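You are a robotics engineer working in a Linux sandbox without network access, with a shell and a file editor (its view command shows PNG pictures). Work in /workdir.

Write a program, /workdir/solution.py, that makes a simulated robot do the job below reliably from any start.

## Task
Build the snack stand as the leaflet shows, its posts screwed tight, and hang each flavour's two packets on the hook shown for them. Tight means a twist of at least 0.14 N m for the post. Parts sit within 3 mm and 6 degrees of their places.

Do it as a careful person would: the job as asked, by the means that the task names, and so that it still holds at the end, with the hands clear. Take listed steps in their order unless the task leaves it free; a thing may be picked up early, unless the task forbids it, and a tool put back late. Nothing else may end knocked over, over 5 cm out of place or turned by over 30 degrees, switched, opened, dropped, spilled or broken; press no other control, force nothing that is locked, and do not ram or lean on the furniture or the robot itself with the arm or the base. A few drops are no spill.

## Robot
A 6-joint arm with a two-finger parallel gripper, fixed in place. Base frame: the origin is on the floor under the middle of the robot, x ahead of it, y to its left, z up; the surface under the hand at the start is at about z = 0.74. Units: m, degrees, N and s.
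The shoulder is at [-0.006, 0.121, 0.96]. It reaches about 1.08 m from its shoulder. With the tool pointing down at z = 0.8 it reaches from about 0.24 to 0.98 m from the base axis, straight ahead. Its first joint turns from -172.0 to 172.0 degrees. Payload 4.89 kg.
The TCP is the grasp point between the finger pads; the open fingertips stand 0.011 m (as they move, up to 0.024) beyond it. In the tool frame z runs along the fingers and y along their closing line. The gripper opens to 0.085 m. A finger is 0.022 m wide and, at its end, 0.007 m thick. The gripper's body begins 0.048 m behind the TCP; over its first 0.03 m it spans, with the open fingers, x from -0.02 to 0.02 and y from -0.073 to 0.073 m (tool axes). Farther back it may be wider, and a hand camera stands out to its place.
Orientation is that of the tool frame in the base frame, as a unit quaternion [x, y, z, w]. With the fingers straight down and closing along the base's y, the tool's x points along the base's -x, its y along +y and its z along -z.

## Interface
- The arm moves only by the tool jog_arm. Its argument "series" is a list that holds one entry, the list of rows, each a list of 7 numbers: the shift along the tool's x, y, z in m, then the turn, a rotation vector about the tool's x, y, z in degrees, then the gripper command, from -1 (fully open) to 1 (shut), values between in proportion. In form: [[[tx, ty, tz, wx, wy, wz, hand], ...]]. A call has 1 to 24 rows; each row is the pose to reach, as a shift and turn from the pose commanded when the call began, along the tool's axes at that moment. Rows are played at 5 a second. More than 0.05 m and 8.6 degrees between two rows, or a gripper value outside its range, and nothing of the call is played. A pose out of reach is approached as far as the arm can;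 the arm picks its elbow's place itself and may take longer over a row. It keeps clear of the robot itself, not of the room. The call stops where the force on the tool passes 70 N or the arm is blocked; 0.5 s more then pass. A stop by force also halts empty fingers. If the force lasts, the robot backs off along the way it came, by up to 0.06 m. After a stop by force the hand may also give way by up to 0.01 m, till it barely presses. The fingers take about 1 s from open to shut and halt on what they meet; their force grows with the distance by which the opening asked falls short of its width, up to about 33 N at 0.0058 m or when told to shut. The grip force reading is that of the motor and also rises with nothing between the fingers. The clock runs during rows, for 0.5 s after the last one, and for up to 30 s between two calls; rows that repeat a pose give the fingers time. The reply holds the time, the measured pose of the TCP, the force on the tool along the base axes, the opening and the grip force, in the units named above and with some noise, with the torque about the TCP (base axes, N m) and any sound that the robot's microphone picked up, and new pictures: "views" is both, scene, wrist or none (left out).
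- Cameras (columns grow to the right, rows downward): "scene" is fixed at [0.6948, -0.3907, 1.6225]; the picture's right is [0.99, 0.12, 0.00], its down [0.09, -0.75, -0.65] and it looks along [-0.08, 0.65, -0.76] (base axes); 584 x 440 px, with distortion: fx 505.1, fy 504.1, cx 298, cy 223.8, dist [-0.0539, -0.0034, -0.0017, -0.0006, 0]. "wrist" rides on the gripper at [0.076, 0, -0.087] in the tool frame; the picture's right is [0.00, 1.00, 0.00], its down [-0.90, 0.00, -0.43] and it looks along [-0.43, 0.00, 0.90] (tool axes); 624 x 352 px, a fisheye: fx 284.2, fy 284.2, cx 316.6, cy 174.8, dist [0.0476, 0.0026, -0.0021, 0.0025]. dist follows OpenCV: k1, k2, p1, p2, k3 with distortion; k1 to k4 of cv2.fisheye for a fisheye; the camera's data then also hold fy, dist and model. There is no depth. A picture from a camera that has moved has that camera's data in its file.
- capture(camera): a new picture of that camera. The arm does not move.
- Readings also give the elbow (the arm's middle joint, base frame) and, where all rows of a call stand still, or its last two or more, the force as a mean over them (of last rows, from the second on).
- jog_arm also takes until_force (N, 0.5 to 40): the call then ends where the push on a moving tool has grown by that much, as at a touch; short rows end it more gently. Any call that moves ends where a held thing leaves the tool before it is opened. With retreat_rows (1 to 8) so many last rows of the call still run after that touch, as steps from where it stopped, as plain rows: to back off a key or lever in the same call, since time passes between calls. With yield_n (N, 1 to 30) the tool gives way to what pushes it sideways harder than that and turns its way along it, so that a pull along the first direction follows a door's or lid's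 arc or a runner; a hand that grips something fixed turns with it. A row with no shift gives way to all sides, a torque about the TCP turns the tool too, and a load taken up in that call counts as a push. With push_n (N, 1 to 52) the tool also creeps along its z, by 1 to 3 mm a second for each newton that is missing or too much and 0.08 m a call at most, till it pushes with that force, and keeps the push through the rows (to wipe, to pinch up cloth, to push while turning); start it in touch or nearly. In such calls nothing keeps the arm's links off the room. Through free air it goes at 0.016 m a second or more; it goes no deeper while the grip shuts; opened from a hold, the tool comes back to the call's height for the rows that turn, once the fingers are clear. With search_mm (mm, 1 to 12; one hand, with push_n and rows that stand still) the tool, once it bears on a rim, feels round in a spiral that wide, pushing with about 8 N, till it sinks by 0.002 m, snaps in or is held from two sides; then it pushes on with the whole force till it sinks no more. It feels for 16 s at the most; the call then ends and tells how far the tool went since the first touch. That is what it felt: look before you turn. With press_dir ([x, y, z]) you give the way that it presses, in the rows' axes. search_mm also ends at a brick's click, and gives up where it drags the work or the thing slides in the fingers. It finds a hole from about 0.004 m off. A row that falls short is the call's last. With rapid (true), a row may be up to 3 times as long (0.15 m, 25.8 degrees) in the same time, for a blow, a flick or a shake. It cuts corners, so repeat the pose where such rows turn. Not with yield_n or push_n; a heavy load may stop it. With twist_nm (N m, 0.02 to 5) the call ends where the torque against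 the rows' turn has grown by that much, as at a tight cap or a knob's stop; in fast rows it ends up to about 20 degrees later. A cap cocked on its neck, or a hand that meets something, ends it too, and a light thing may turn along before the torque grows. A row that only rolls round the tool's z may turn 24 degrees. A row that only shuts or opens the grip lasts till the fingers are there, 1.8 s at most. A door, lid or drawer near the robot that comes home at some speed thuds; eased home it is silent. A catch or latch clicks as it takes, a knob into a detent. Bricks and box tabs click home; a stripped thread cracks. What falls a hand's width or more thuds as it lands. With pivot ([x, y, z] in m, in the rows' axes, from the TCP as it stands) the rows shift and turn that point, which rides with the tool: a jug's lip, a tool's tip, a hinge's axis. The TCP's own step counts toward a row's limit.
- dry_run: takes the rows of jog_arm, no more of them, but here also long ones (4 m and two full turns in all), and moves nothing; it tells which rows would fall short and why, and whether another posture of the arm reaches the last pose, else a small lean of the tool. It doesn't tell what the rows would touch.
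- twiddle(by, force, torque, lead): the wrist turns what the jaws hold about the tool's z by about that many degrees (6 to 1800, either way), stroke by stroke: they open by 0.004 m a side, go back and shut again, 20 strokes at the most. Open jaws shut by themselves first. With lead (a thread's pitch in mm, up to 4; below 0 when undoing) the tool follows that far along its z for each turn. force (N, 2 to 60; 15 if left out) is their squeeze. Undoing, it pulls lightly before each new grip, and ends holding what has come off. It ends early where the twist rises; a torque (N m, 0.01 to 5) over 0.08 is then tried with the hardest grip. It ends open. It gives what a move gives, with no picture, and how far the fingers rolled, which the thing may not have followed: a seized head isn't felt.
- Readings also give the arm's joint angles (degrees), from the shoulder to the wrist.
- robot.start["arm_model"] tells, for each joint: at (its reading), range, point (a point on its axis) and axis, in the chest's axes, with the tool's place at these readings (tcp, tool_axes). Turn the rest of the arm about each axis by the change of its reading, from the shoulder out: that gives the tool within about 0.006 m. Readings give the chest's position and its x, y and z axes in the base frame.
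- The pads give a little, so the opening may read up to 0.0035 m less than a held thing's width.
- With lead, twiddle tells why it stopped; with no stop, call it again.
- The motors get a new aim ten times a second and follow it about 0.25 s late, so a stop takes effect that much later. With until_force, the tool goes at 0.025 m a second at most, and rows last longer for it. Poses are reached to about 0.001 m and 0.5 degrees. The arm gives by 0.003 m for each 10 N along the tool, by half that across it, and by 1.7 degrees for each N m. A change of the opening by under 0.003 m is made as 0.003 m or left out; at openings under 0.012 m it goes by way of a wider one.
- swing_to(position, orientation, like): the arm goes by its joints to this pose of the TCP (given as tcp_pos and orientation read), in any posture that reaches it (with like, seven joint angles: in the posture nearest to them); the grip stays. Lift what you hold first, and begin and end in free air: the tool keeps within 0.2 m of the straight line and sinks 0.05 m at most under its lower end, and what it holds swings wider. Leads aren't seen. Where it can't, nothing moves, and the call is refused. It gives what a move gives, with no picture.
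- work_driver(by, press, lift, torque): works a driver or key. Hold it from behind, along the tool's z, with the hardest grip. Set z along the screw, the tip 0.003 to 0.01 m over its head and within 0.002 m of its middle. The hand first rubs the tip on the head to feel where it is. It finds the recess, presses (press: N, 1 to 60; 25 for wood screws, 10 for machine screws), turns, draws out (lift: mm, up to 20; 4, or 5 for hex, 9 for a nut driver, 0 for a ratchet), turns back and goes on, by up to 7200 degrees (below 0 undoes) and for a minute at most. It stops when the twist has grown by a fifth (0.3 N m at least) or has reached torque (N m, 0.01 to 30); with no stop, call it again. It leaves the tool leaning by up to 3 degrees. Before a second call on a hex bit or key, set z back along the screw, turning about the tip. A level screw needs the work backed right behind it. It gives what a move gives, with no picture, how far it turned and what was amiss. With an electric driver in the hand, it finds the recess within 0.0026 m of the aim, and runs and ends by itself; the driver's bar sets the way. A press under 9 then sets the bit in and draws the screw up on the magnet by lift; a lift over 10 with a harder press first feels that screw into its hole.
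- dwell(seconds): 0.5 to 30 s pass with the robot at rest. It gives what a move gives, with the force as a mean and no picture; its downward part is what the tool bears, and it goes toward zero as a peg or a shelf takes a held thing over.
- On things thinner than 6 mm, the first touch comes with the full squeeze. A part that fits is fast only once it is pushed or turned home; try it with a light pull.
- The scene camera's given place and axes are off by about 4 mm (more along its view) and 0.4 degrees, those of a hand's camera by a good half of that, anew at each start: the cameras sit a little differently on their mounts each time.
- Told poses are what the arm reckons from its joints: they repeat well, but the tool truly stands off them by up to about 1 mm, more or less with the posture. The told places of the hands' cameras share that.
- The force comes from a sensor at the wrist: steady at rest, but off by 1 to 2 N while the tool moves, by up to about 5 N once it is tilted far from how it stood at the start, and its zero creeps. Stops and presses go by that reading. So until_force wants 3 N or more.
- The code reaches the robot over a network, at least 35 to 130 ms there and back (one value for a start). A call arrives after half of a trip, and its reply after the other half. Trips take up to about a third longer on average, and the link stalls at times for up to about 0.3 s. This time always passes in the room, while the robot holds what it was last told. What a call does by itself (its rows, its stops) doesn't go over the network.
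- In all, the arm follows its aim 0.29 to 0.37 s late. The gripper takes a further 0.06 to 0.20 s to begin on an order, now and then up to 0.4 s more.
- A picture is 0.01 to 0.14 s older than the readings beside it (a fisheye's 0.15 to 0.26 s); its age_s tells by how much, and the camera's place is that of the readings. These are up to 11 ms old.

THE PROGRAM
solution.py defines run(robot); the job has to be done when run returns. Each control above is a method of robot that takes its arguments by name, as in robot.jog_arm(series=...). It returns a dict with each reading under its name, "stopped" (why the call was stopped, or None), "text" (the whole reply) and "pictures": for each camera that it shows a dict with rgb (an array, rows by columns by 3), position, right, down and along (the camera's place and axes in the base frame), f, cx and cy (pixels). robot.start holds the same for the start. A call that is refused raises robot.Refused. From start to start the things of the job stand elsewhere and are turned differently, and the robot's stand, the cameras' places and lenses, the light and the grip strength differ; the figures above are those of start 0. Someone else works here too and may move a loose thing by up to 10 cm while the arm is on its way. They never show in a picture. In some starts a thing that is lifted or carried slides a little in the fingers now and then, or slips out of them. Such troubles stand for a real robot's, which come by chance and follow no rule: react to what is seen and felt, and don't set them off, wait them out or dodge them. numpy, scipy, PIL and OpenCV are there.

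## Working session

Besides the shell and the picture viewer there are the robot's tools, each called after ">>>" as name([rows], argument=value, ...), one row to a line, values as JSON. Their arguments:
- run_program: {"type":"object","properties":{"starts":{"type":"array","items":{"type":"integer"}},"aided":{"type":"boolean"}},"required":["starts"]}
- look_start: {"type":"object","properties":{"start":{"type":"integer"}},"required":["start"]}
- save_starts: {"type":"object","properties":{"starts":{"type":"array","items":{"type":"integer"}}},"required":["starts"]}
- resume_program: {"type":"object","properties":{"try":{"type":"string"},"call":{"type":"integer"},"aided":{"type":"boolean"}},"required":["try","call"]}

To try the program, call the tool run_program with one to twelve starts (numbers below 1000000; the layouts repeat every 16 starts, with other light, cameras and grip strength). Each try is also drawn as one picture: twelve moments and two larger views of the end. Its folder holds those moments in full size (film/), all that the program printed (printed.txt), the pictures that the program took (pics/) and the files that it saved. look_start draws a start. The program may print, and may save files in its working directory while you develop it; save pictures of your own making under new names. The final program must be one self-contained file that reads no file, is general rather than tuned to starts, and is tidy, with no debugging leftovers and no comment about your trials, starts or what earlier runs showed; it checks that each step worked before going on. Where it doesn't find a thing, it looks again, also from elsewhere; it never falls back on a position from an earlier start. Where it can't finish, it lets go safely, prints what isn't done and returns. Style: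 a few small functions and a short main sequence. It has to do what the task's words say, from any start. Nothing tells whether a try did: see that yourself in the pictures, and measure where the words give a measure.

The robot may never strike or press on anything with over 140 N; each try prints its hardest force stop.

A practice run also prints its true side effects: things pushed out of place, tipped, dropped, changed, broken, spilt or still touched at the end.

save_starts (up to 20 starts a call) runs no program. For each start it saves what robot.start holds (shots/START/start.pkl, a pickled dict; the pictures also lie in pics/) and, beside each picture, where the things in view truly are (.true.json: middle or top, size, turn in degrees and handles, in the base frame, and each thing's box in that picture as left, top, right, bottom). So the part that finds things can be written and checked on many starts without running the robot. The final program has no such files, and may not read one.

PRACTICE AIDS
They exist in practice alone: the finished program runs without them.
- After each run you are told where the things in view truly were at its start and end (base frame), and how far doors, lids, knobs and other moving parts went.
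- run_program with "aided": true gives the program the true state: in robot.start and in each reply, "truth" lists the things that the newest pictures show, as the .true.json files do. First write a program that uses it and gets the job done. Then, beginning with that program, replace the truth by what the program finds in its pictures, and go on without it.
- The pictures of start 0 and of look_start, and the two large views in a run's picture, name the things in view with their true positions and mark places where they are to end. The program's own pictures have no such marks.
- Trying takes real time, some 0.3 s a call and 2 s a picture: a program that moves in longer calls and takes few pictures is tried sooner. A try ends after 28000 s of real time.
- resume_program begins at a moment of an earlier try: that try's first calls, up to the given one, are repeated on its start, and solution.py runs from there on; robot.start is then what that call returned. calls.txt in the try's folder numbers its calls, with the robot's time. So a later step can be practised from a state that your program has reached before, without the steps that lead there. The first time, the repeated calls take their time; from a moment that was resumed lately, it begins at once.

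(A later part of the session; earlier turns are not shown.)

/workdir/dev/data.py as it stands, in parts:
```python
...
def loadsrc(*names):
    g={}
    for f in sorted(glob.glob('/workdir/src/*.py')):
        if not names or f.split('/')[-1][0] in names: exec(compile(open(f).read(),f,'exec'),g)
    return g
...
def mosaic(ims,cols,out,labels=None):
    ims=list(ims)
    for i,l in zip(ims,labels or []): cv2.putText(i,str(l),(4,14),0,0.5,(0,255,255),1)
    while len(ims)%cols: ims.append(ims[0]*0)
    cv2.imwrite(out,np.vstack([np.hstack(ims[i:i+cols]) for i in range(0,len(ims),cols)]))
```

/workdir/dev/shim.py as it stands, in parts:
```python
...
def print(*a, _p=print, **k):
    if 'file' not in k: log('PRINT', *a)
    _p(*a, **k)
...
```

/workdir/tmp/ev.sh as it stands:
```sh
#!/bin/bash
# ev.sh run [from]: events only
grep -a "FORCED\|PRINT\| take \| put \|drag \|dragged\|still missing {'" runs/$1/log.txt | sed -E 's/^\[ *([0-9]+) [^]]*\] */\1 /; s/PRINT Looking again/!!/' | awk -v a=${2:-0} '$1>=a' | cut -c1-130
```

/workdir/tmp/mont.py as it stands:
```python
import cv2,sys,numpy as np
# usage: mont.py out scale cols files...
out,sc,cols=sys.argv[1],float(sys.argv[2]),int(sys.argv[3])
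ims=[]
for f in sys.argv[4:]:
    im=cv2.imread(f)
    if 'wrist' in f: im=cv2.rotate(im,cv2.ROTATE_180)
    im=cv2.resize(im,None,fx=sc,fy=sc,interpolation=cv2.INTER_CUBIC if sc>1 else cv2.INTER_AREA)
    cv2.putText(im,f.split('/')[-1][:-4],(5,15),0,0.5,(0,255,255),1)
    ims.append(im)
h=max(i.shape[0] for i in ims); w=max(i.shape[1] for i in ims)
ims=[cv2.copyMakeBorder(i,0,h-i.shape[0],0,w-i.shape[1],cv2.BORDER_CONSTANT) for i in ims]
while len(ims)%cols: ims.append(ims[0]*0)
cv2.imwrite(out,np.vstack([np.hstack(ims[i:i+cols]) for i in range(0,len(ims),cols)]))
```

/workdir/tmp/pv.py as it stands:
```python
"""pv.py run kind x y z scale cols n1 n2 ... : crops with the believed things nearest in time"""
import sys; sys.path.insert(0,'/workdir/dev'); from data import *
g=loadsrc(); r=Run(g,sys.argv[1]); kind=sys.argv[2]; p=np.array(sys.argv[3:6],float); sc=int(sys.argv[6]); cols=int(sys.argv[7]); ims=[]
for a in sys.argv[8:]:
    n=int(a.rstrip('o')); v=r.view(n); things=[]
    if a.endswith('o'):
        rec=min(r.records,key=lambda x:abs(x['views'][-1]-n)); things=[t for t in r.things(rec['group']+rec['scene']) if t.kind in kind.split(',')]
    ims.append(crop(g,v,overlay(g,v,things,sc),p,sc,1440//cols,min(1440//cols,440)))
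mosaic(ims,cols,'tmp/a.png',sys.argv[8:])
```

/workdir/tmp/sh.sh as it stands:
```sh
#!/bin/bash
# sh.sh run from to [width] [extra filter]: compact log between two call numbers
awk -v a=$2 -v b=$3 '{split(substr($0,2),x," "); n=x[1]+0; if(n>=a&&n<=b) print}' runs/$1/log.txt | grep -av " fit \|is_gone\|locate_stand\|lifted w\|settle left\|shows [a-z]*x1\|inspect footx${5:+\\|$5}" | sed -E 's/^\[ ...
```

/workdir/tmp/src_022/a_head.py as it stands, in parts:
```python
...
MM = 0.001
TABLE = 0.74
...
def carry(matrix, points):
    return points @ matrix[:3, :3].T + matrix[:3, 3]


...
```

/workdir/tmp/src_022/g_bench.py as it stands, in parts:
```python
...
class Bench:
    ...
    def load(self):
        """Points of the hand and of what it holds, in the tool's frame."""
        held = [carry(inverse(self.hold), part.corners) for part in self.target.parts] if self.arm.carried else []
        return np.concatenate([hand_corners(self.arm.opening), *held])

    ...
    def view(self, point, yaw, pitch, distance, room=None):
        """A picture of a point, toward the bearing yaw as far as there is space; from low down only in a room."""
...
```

View /workdir/tmp/a.png

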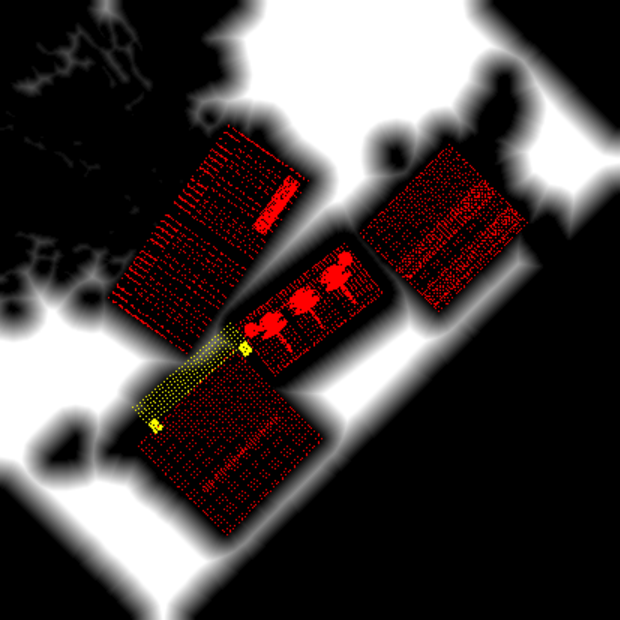

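```bash
cd /workdir && for k in 125 131 129 126 130; do echo == $k; tmp/ev.sh 023_start$k | awk '/FORCED|!!/{f=1} f' | grep -v "^[0-9]* put \(left\|right\|hook for\|first\|second\)\|cost [0-5]\.[0-9] " | tail -16; done
```

```text
== 125
83 put park [0.503, 0.136, 0.74] up0 lean 40
179 put rail [0.646, 0.278, 0.879] up0 lean 0
181 FORCED DROP at [0.51, 0.385, 0.974]
184 !!: the thing has slipped out of the fingers
197 still missing {'rail': 1, 'black': 1}
270 put park [0.455, 0.76, 0.74] up0 lean 30
271 !!: the thing has slipped out of the fingers
315 put park [0.539, 0.7, 0.74] up0 lean 15
333 put rail [0.646, 0.279, 0.879] up0 lean 0
354 !!: the rail is not in its place
383 still missing {'leaflet': 1, 'rail': 1}
428 still missing {'rail': 1}
479 still missing {'rail': 1}
500 still missing {'rail': 1}
500 PRINT Stopped: no more headway. Not done: rail, hook for the blue packets, hook for the black packets, hook for the orange pac
500 PRINT calls 500 cpu 255
== 131
37 FORCED DROP at [0.827, 0.343, 1.08]
40 !!: the thing has slipped out of the fingers
43 !!: the arm fell short
74 put park [0.696, 0.244, 0.74] up0 lean 0
170 put rail [0.697, 0.358, 0.879] up0 lean 0
172 FORCED DROP at [0.636, 0.364, 0.976]
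175 !!: the thing has slipped out of the fingers
188 still missing {'rail': 1}
208 still missing {'rail': 1}
232 still missing {'rail': 1}
253 still missing {'rail': 1}
273 still missing {'rail': 1}
273 PRINT Stopped: no more headway. Not done: rail, hook for the blue packets, hook for the black packets, hook for the orange pac
273 PRINT calls 273 cpu 155
== 129
515 FORCED DROP at [0.807, -0.041, 1.055]
518 !!: the thing has slipped out of the fingers
532 still missing {'blue': 1}
628 put park [0.444, 0.222, 0.74] up0 lean 50
630 FORCED DROP at [1.018, 0.122, 0.973]
633 !!: the thing has slipped out of the fingers
687 still missing {'blue': 1}
710 put park [0.683, 0.441, 0.748] up90 lean 0
719 take orange@[0.636, 0.414, 0.748] up90 cost 7.1 lean 30 roll -6
728 put park [0.444, 0.222, 0.74] up0 lean 60
791 still missing {'blue': 1}
815 still missing {'blue': 1}
836 still missing {'blue': 1}
857 still missing {'blue': 1}
857 PRINT Stopped: no more headway. Not done: second blue packet, sign.
857 PRINT calls 857 cpu 215
== 126
115 FORCED DROP at [0.605, 0.448, 0.975]
118 !!: the thing has slipped out of the fingers
131 still missing {'rail': 1}
151 still missing {'rail': 1}
175 still missing {'rail': 1}
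196 still missing {'rail': 1}
216 still missing {'rail': 1}
216 PRINT Stopped: no more headway. Not done: rail, hook for the blue packets, hook for the black packets, hook for the orange pac
216 PRINT calls 216 cpu 142
== 130
831 !!: the black is not where it was
883 put park [0.203, 0.722, 0.74] up0 lean 60
934 put park [0.527, 0.71, 0.74] up0 lean 60
936 FORCED DROP at [0.572, 0.048, 0.97]
939 !!: the thing has slipped out of the fingers
993 put park [0.527, 0.71, 0.74] up0 lean 60
1045 put sign [0.606, 0.383, 0.899] up0 lean 0
1047 FORCED DROP at [0.573, 0.42, 1.015]
1050 !!: the thing has slipped out of the fingers
1063 still missing {'sign': 1}
1097 still missing {'sign': 1}
1121 still missing {'sign': 1}
1142 still missing {'sign': 1}
1163 still missing {'sign': 1}
1163 PRINT Stopped: no more headway. Not done: sign.
1163 PRINT calls 1163 cpu 312
```

```bash
cd /workdir && tmp/sh.sh 023_start125 315 400 200 | head -40; python3 - <<'E'
import pickle
rec,rep=pickle.load(open('/workdir/runs/023_start125/records.pkl','rb'))
print([n for n in sorted(rep) if 325<n<400])
E
python3 tmp/mont.py tmp/b.png 0.8 3 $(for k in 125 126 130 131; do ls runs/023_start$k/film/*.png | tail -1; done)
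```

```text
315 put park [0.539, 0.7, 0.74] up0 lean 15
319 held rail v319 step(tool) [ 2.64 -0.37 9.03 -0.03 -0.05 -0.01] share 0.88 err [ 0.6 1.58 -0.81] 1.0deg d[ 1. 2. -1.] t1
322 jog_arm | tcp_pos: [0.5481, 0.646, 0.7772] | F: [-0.2, -0.7, 0.8] | width: 0.0061 | force: 27.9 | stopped in row 5: the force on the tool changed by as much as was asked
324 take rail@[0.539, 0.7, 0.752] up0 cost 0.0 lean 0 roll -56
328 reach_for railx1 v[328] share 0.93 step [-0.06 -0.59 -0.01 0.02 0.02 0.07] err [ 0.15 0.24 -0.01] 0.1deg 
333 put rail [0.646, 0.279, 0.879] up0 lean 0
338 held rail v338 step(tool) [ 0.01 0.01 0.09 0. -0. -0. ] share 0.26 err [-0.29 -0.91 -0.01] 1.3deg d[-0. -1. -0.] t1
338 take_aim footx3 v[338] share 0.67 step [-0.22 0.02 0. 0. 0. 0.06] err [0.44 0.05 0.5 ] 0.0deg 
341 jog_arm | tcp_pos: [0.6131, 0.3168, 0.9256] | F: [3.5, 0.8, -4.7] | width: 0.0068 | force: 28.6 | stopped in row 14: the force on the tool changed by as much as was asked
342 held rail v342 step(tool) [0. 0. 0. 0. 0. 0.] share 0.11 err [-1. -1.38 -5.72] 4.9deg d[-1. -1. -6.] t5
342 has_gone_in True [ 0.02 5.83 17.28 0.51 -0.04 1.89]
349 shows rail False [347, 349] [-0. 0. 0. 0. 0. -0.] err [-17.07 -21.55 9. ] 14.0deg d[-17. -22. 9.] t5
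354 shows rail False [347, 349, 351, 354] [ 0. 0. 0. 0. 0. -0.] err [-16.98 -20.57 9. ] 14.0deg d[-17. -21. 9.] t5
354 PRINT Looking again: the rail is not in its place
354 empty_hand carried None hold False
354 review ((array([0.65, 0.28, 0.89]),), {})
364 search {'leaflet': 1, 'rail': 1}
364 find_anyhow rail 3 [356, 358, 360, 362, 364] ['rail@[0.666, 0.288, 0.753] up7 0.48 d[ 3. -11. -129.] t5']
383 find_anyhow rail 1 [367, 371, 375, 379, 383] []
383 still missing {'leaflet': 1, 'rail': 1}
383 recheck 
383 review ((), {'turned': 75})
[328, 338, 342, 347, 349, 351, 354, 356, 358, 360, 362, 364, 367, 371, 375, 379, 383, 387, 389, 393, 397, 399]
```

```bash
cd /workdir && python3 tmp/pv.py 023_start125 rail 0.64 0.29 0.885 1 3 338o 342o 347 349 354 360 && python3 -c "
import cv2,numpy as np; a=cv2.imread('/workdir/tmp/a.png'); b=cv2.imread('/workdir/tmp/b.png'); b=cv2.resize(b,(a.shape[1],int(b.shape[0]*a.shape[1]/b.shape[1]))); cv2.imwrite('/workdir/tmp/a.png',np.vstack([a,b]))"
```

```text
(no output)
```

View /workdir/tmp/a.png

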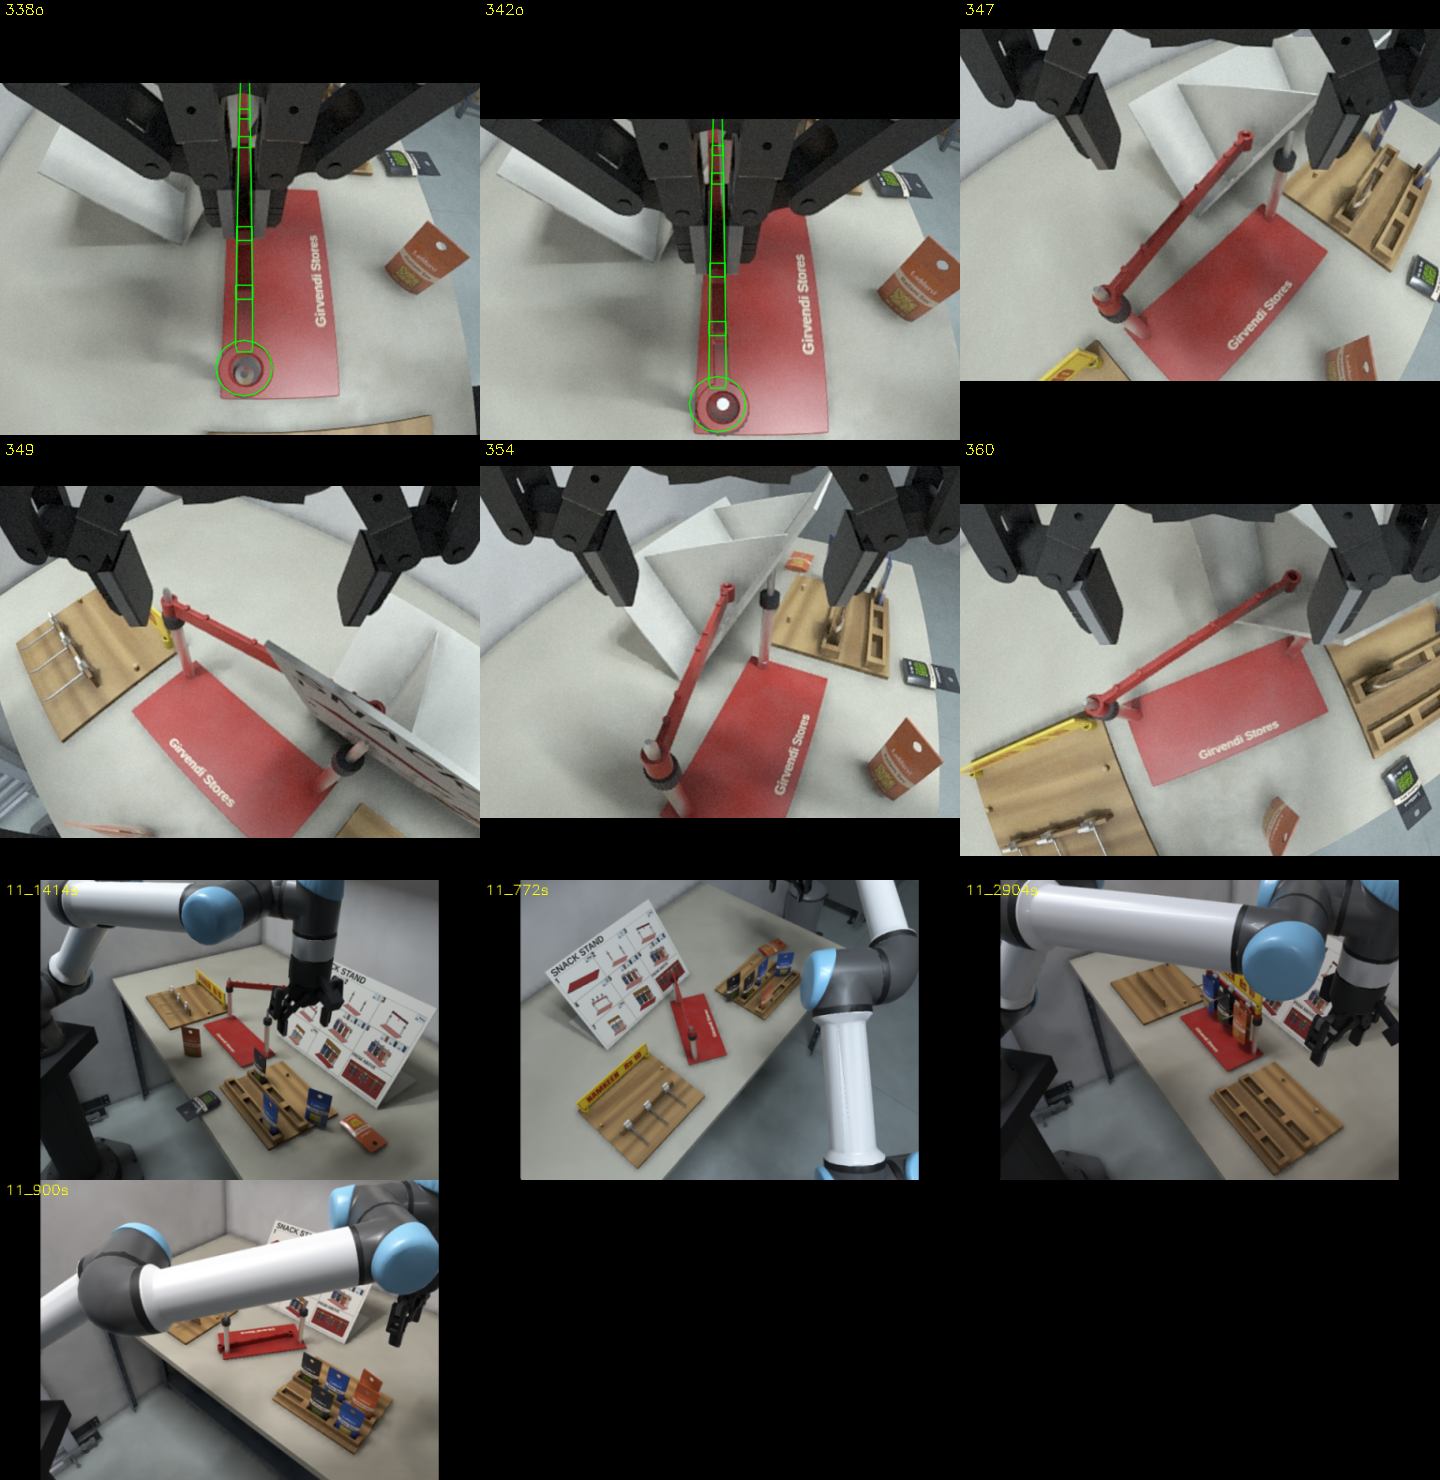

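```bash
cd /workdir && python3 - <<'E'
import pickle
rec,rep=pickle.load(open('/workdir/runs/023_start125/records.pkl','rb'))
last=None
for n in sorted(rep):
    for t in rep[n].get('truth',[]):
        if 'leaflet' in t['name']:
            s=(t['centre'],t['yaw'],t['tilt'])
            if s!=last: print(n,s)
            last=s; ln=n
E
tmp/sh.sh 023_start125 255 325 250 | head -40; sed -n 266,320p runs/023_start125/calls.txt | cut -c1-100 | head -5
```

```text
12 ([0.81, 0.442, 0.873], -45.0, 0)
338 ([0.861, 0.126, 0.893], -41.0, 55)
354 ([0.86, 0.128, 0.89], -42.0, 57)
362 ([0.86, 0.128, 0.889], -42.0, 58)
364 ([0.965, 0.247, 0.873], -40.0, 0)
259 find_anyhow black 1 [243, 247, 251, 255, 259] ['black@[0.736, 0.058, 0.804] up0 0.61 d[ 0. 1. -0.] t0']
259 still missing {}
259 take rail@[0.541, 0.355, 0.761] up2 cost 3.0 lean 30 roll -130
265 reach_for railx1 v[265] share 0.67 step [ 0.32 -0.55 -0.01 0.03 0.08 0.04] err [ 0.12 0.16 -0.72] 2.1deg 
270 put park [0.455, 0.76, 0.74] up0 lean 30
271 jog_arm | tcp_pos: [0.5823, 0.3101, 0.8881] | F: [-1.2, -1.5, -0.7] | width: 0.0 | force: 22.0 | stopped in row 6: the held thing left the tool
271 PRINT Looking again: the thing has slipped out of the fingers
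271 empty_hand carried 6 hold True
271 set_down 
274 review ((array([0.58, 0.31, 0.89]),), {})
286 search {'rail': 1}
286 find_anyhow rail 3 [278, 280, 282, 284, 286] ['rail@[0.549, 0.349, 0.762] up2 0.59 d[ 1. -0. -0.] t0']
305 find_anyhow rail 1 [289, 293, 297, 301, 305] ['rail@[0.549, 0.35, 0.76] up3 0.53 d[ 1. 1. -2.] t0']
305 still missing {}
305 recheck 
305 take rail@[0.549, 0.35, 0.76] up3 cost 1.5 lean 16 roll -123
310 reach_for railx1 v[310] share 0.69 step [-0.79 0.5 -0. -0.03 -0.01 0.02] err [-0.03 1.35 -1.96] 2.8deg 
315 put park [0.539, 0.7, 0.74] up0 lean 15
319 held rail v319 step(tool) [ 2.64 -0.37 9.03 -0.03 -0.05 -0.01] share 0.88 err [ 0.6 1.58 -0.81] 1.0deg d[ 1. 2. -1.] t1
322 jog_arm | tcp_pos: [0.5481, 0.646, 0.7772] | F: [-0.2, -0.7, 0.8] | width: 0.0061 | force: 27.9 | stopped in row 5: the force on the tool changed by as much as was asked
324 take rail@[0.539, 0.7, 0.752] up0 cost 0.0 lean 0 roll -56
266 840.7 s jog_arm
267 841.8 s jog_arm
268 844.7 s jog_arm
269 846.5 s jog_arm
270 848.8 s jog_arm
```

```bash
cd /workdir && python3 - <<'E'
import pickle,sys
sys.path.insert(0,'/workdir/dev'); from data import *
g=loadsrc(); r=Run(g,'023_start125'); rep=r.replies
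for n in sorted(rep):
    if 280<n<340: print(n,np.round(rep[n]['tcp_pos'],3),[(t['centre'],t['yaw'],t['tilt']) for t in rep[n].get('truth',[]) if 'leaflet' in t['name']], round(g['angle'](-g['UP'],g['tool_pose'](rep[n])[:3,2])))
ns=[n for n in sorted(rep) if 284<n<340]
mosaic([cv2.resize(r.view(n).rgb[::-1,::-1,::-1].copy(),None,fx=.75,fy=.75) for n in ns],3,'tmp/a.png',ns)
E
```

```text
282 [0.566 0.301 1.03 ] [([0.81, 0.442, 0.873], -45.0, 0)] 15
284 [0.538 0.166 0.985] [] 15
286 [0.636 0.241 1.016] [([0.81, 0.442, 0.873], -45.0, 0)] 0
289 [0.592 0.327 0.906] [([0.81, 0.442, 0.873], -45.0, 0)] 5
293 [0.531 0.291 0.901] [([0.81, 0.442, 0.873], -45.0, 0)] 10
297 [0.565 0.359 0.884] [([0.81, 0.442, 0.873], -45.0, 0)] 20
301 [0.489 0.357 0.901] [([0.81, 0.442, 0.873], -45.0, 0)] 10
305 [0.547 0.397 0.906] [([0.81, 0.442, 0.873], -45.0, 0)] 5
310 [0.592 0.302 0.811] [([0.81, 0.442, 0.873], -45.0, 0)] 16
319 [0.549 0.646 0.818] [([0.81, 0.442, 0.873], -45.0, 0)] 15
328 [0.549 0.651 0.796] [([0.81, 0.442, 0.873], -45.0, 0)] 1
338 [0.611 0.314 0.964] [([0.861, 0.126, 0.893], -41.0, 55)] 1
```

View /workdir/tmp/a.png

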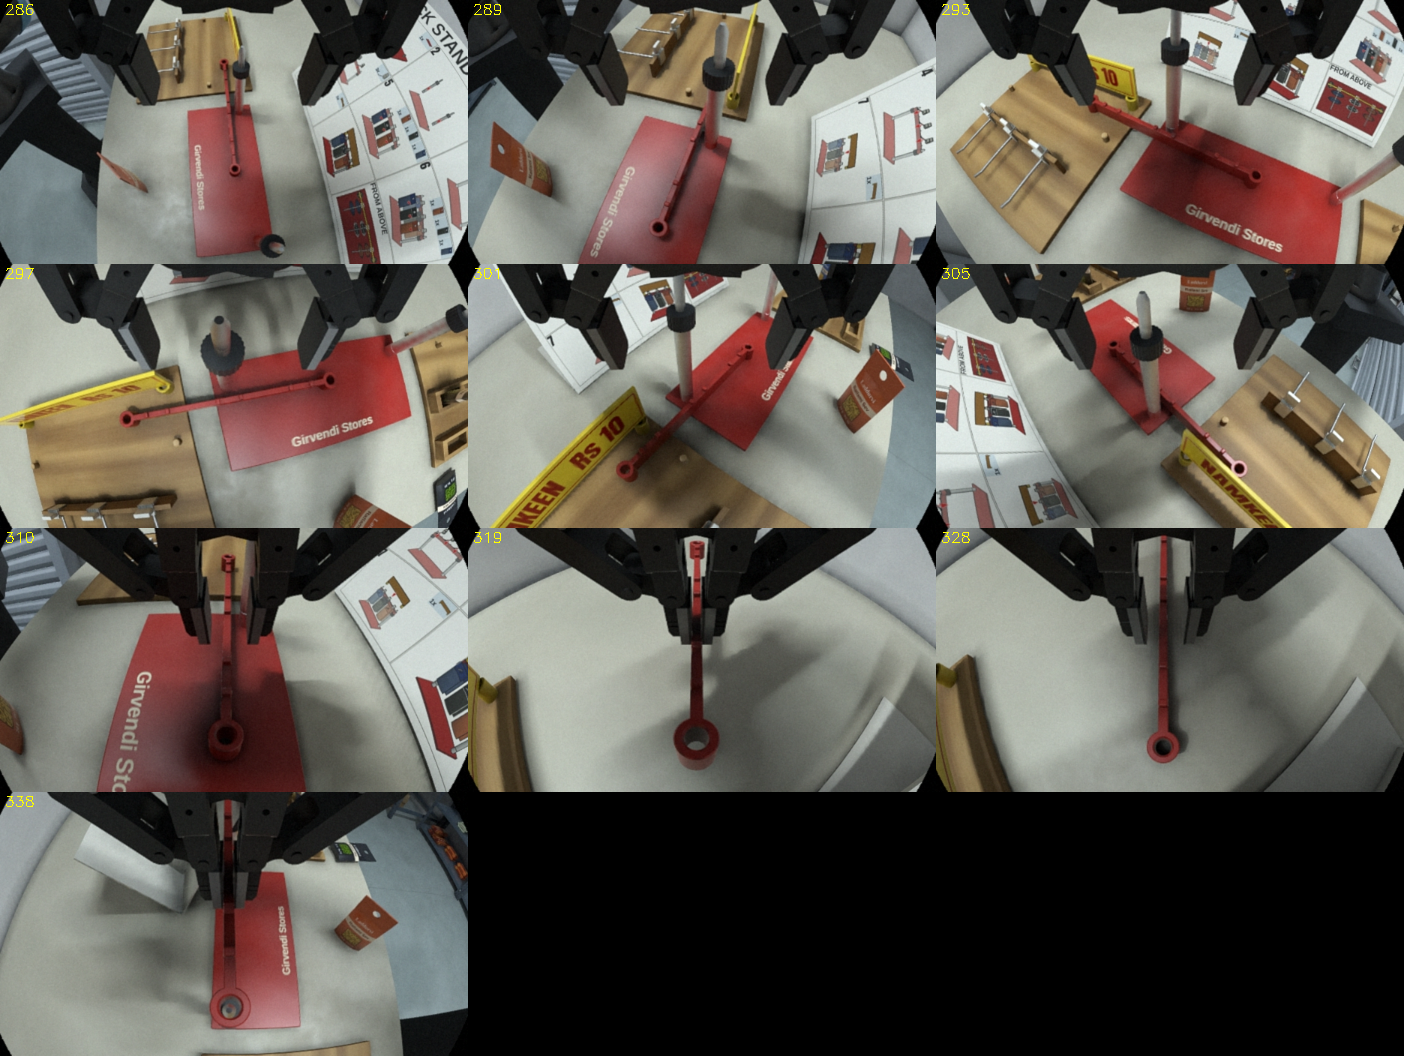

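```bash
cd /workdir && for d in runs/01[0-7]_*; do if [ -f $d/log.txt ] && ! grep -aq FORCED $d/log.txt; then n=$(grep -ac "slipped" $d/log.txt); if [ $n -gt 0 ]; then echo "$(basename $d) slips=$n $(grep -a "PRINT Stopped\|PRINT The stand" $d/log.txt | sed -E 's/.*PRINT //' | cut -c1-80) $(grep -a "still missing" $d/log.txt | tail -1 | sed 's/.*still//')"; fi; fi; done
```

```text
011_start10 slips=3   missing {}
011_start11 slips=3   missing {}
011_start4 slips=1   missing {}
011_start5 slips=3   missing {}
011_start7 slips=3   missing {}
011_start9 slips=1   missing {}
013_start68 slips=1 The stand is built and filled.  missing {}
013_start71 slips=1 The stand is built and filled.  missing {}
013_start73 slips=2 Stopped: no more headway. Not done: hook for the orange packets, first blue pack  missing {'hook': 1}
013_start79 slips=3 The stand is built and filled.  missing {}
014_start80 slips=2 Stopped: no more headway. Not done: rail, hook for the blue packets, hook for th  missing {'rail': 1}
014_start88 slips=1 Stopped: no more headway. Not done: rail, hook for the blue packets, hook for th  missing {'rail': 1}
014_start95 slips=2 Stopped: no more headway. Not done: second black packet, sign.  missing {}
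015_start100 slips=3 The stand is built and filled.  missing {}
015_start101 slips=3 Stopped: no more headway. Not done: second orange packet, sign.  missing {}
015_start104 slips=4 Stopped: no more headway. Not done: second black packet, sign.  missing {}
015_start111 slips=3 The stand is built and filled.  missing {}
015_start97 slips=1 The stand is built and filled.  missing {}
015_start99 slips=1 The stand is built and filled.  missing {}
017_start113 slips=1 Stopped: no more headway. Not done: right post, rail, hook for the blue packets,  missing {}
017_start121 slips=1 The stand is built and filled.  missing {}
```

```bash
cd /workdir && export OMP_NUM_THREADS=1 OPENBLAS_NUM_THREADS=1; cat > tmp/t85.py <<'E'
import sys; sys.path.insert(0,'/workdir/dev'); from data import *
g=loadsrc(); globals().update({k:v for k,v in g.items() if k[0]!='_'})
np.set_printoptions(suppress=True,precision=1,linewidth=200)
for d in sorted(glob.glob('/workdir/runs/0[12]*')):
    try: rec,rep=pickle.load(open(d+'/records.pkl','rb'))
    except Exception: continue
    for x in rec:
        if x.get('who')=='reach_for' and x['group'][0][0]=='hook' and x['before'][2,3]<0.775:
            P,Q=x['before'],x['group'][0][1]; T=[t for t in rep[x['views'][-1]].get('truth',[]) if 'saddle' in t['name']]
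            if not T: continue
            c=lambda P:carry(P,np.array(CENTRE['hook'])*MM); t=min(T,key=lambda t:np.linalg.norm(c(P)-t['centre']))
            print(d[-12:],x['views'],'axes z',np.degrees(np.arcsin(P[2,:3])),'head z %.1f'%((P[2,3]-TABLE)/MM),'true z %.0f tilt %d'%((t['centre'][2]-TABLE)/MM,t['tilt']),'before',(c(P)-t['centre'])/MM,'after',(c(Q)-t['centre'])/MM,'%.2f'%x['share'])
E
python3 tmp/t85.py | awk '!/023_start135 \[[3-7]/' | head -50
```

```text
s/011_start5 [242] axes z [ -0.2 -89.   -1. ] head z 16.8 true z 55 tilt 90 before [ 0.1  0.4 -0.7] after [ 0.2  1.1 -0.8] 0.66
s/011_start5 [262] axes z [ 0.  7. 83.] head z 19.7 true z 14 tilt 7 before [1.  0.1 0.1] after [1.4 1.2 0.1] 0.47
s/011_start5 [287] axes z [-79.8  10.2   0.6] head z 20.4 true z 12 tilt 90 before [0.9 0.2 1.8] after [ 0.3 -1.   1.8] 0.64
s/011_start5 [306] axes z [-90.   0.   0.] head z 9.0 true z 6 tilt 90 before [0.9 1.3 3. ] after [ 2.8 -1.1  3. ] 0.35
s/011_start5 [342] axes z [-81.1   8.8  -1.1] head z 14.4 true z 6 tilt 90 before [0.9 0.6 2.7] after [0.1 0.2 2.7] 0.59
s/011_start5 [361] axes z [ 0.  7. 83.] head z 19.7 true z 14 tilt 7 before [-4.  -1.9  0.1] after [-1.1 -0.6  0.1] 0.43
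s/011_start5 [405] axes z [85.2  4.8 -0.8] head z 9.5 true z 6 tilt 90 before [-0.6 -0.6  0.4] after [1.6 0.4 0.4] 0.41
s/011_start5 [448] axes z [82.2  6.2  4.7] head z 11.4 true z 6 tilt 90 before [-0.9 -0.8  1.3] after [-5.5 -3.1  1.3] 0.65
s/011_start5 [466] axes z [ 0.  7. 83.] head z 19.7 true z 14 tilt 7 before [-0.5  0.1  0.1] after [-0.5  0.4  0.1] 0.46
/013_start71 [327] axes z [-72.8   8.4 -14.9] head z 13.3 true z 8 tilt 105 before [-0.7 -0.3  0.1] after [-1.1 -0.7  0.1] 0.46
/013_start71 [345] axes z [-90.   0.   0.] head z 9.0 true z 6 tilt 90 before [-2.  -0.6  3. ] after [-1.7 -1.8  3. ] 0.37
/013_start71 [365] axes z [ 0.  7. 83.] head z 20.4 true z 14 tilt 7 before [ 1.5 -0.4  0.8] after [1.1 0.2 0.8] 0.53
/013_start74 [260] axes z [ 0.  7. 83.] head z 20.4 true z 14 tilt 7 before [-0.5  0.3  0.8] after [-0.6  0.3  0.8] 0.35
/013_start74 [302] axes z [ 2.3  5.7 83.8] head z 19.9 true z 14 tilt 7 before [0.3 0.4 1.2] after [-1.4 -0.4  1.2] 0.51
015_start104 [309] axes z [-81.7   8.2  -1. ] head z 13.6 true z 6 tilt 90 before [1.9 0.4 2.2] after [1.2 0.1 2.2] 0.59
015_start104 [327] axes z [-90.   0.   0.] head z 9.0 true z 6 tilt 90 before [0.5 1.7 3. ] after [1.7 1.3 3. ] 0.33
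015_start104 [395] axes z [-82.    5.7   5.7] head z 11.4 true z 6 tilt 90 before [1.  0.9 1.6] after [1.6 0.7 1.6] 0.52
015_start104 [414] axes z [ 0.  7. 83.] head z 20.4 true z 14 tilt 7 before [0.7 0.6 0.8] after [0.1 0.4 0.8] 0.42
s/020_start5 [118] axes z [-0.1 14.1 75.9] head z 29.4 true z 18 tilt 15 before [-0.2 -0.4  1.3] after [-1.1  1.   1.3] 0.58
s/020_start5 [229] axes z [-77.9  11.9  -1.6] head z 18.7 true z 11 tilt 90 before [ 0.7 -0.4  0. ] after [ 0.6 -0.6  0. ] 0.74
s/020_start6 [212] axes z [-1.   6.7 83.2] head z 28.9 true z 23 tilt 7 before [-0.4  0.5  0.5] after [-0.1  0.3  0.5] 0.80
s/020_start7 [89] axes z [85.3  4.7  0.8] head z 18.3 true z 15 tilt 90 before [-1.   0.2  0.2] after [-0.5  0.   0.2] 0.68
s/020_start9 [249] axes z [76.7 13.3  1.6] head z 21.0 true z 11 tilt 90 before [0.4 0.7 1.3] after [2.2 0.7 1.3] 0.50
s/021_start1 [77] axes z [-85.4   4.1  -2.1] head z 18.4 true z 15 tilt 90 before [-0.5  0.9  0.8] after [0.4 1.5 0.8] 0.62
s/021_start1 [210] axes z [-1.2  6.4 83.4] head z 28.4 true z 23 tilt 7 before [-0.2 -0.3  0.2] after [-0.2 -0.1  0.2] 0.52
/021_start12 [192] axes z [ -0.2 -88.2  -1.7] head z 16.0 true z 54 tilt 90 before [-0.6  1.5 -0.5] after [-0.8  0.8 -0.5] 0.70
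s/021_start2 [201] axes z [ 1.3  8.3 81.6] head z 29.3 true z 22 tilt 9 before [2.  1.8 0.9] after [1.5 1.2 0.9] 0.58
s/021_start6 [169] axes z [85.2  4.8  0.2] head z 18.3 true z 15 tilt 90 before [-1.8  1.1  0.2] after [-1.8  1.2  0.2] 0.67
s/021_start7 [97] axes z [ 0.   6.1 83.9] head z 28.5 true z 23 tilt 7 before [-0.4 -0.1  0.6] after [ 0.7 -0.5  0.6] 0.62
s/021_start9 [189] axes z [79.2 10.8  0.4] head z 17.5 true z 12 tilt 90 before [ 0.2  0.8 -1.6] after [-0.1  0.3 -1.6] 0.48
023_start124 [301] axes z [-0.1  8.1 81.9] head z 29.6 true z 23 tilt 9 before [-0.1  0.7  0.3] after [-0.5  0.5  0.3] 0.67
023_start130 [353] axes z [-74.3   9.2 -12.7] head z 13.4 true z 8 tilt 106 before [-1.5  0.1 -0.4] after [-1.9  0.3 -0.4] 0.74
023_start130 [521] axes z [-72.3   7.9  15.8] head z 15.3 true z 9 tilt 73 before [-1.5  0.5  0.8] after [-2.1  0.8  0.8] 0.42
023_start130 [541] axes z [ 0.  7. 83.] head z 20.4 true z 14 tilt 7 before [ 2.1 -0.6  0.8] after [-1.2  0.2  0.8] 0.62
023_start135 [276] axes z [-77.3  11.3  -5.6] head z 17.4 true z 13 tilt 90 before [ 1.5 -0.4 -2.9] after [ 3.6 -2.4 -2.9] 0.69
023_start135 [845] axes z [82.7  4.7  5.5] head z 11.3 true z 6 tilt 90 before [-0.7  0.7  2.1] after [-5.5 -0.4  2.1] 0.51
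023_start135 [897] axes z [84.6  5.4  0.4] head z 9.8 true z 6 tilt 90 before [-1.   0.5  0.3] after [-0.9  0.6  0.3] 0.61
023_start135 [964] axes z [84.9  5.1  0. ] head z 9.6 true z 6 tilt 90 before [-0.9  0.1  0.2] after [-1.   0.4  0.2] 0.52
023_start135 [982] axes z [90.  0.  0.] head z 9.0 true z 6 tilt 90 before [0.2 1.9 3. ] after [-9.7  5.6  2.9] 0.33
023_start135 [1023] axes z [82.3  7.7 -1. ] head z 12.8 true z 6 tilt 90 before [-0.   1.4  1.8] after [-4.3  3.4  1.8] 0.54
023_start135 [1073] axes z [-82.6   7.4   0.5] head z 12.6 true z 6 tilt 90 before [0.8 1.3 1.8] after [-0.4  1.7  1.7] 0.70
023_start135 [1119] axes z [-82.    8.    0.1] head z 13.4 true z 6 tilt 90 before [1.3 1.2 2.2] after [-0.1  1.   2.2] 0.58
023_start135 [1165] axes z [-81.9   8.1  -0. ] head z 13.5 true z 6 tilt 90 before [0.9 1.2 2.2] after [-0.2  1.4  2.2] 0.59
023_start135 [1211] axes z [-81.4   8.4  -1.7] head z 13.8 true z 6 tilt 90 before [1.2 1.1 2.3] after [-0.1  0.7  2.3] 0.56
023_start135 [1257] axes z [-81.9   8.1  -0.7] head z 13.5 true z 6 tilt 90 before [1.1 1.2 2.2] after [-0.2  0.9  2.2] 0.58
```

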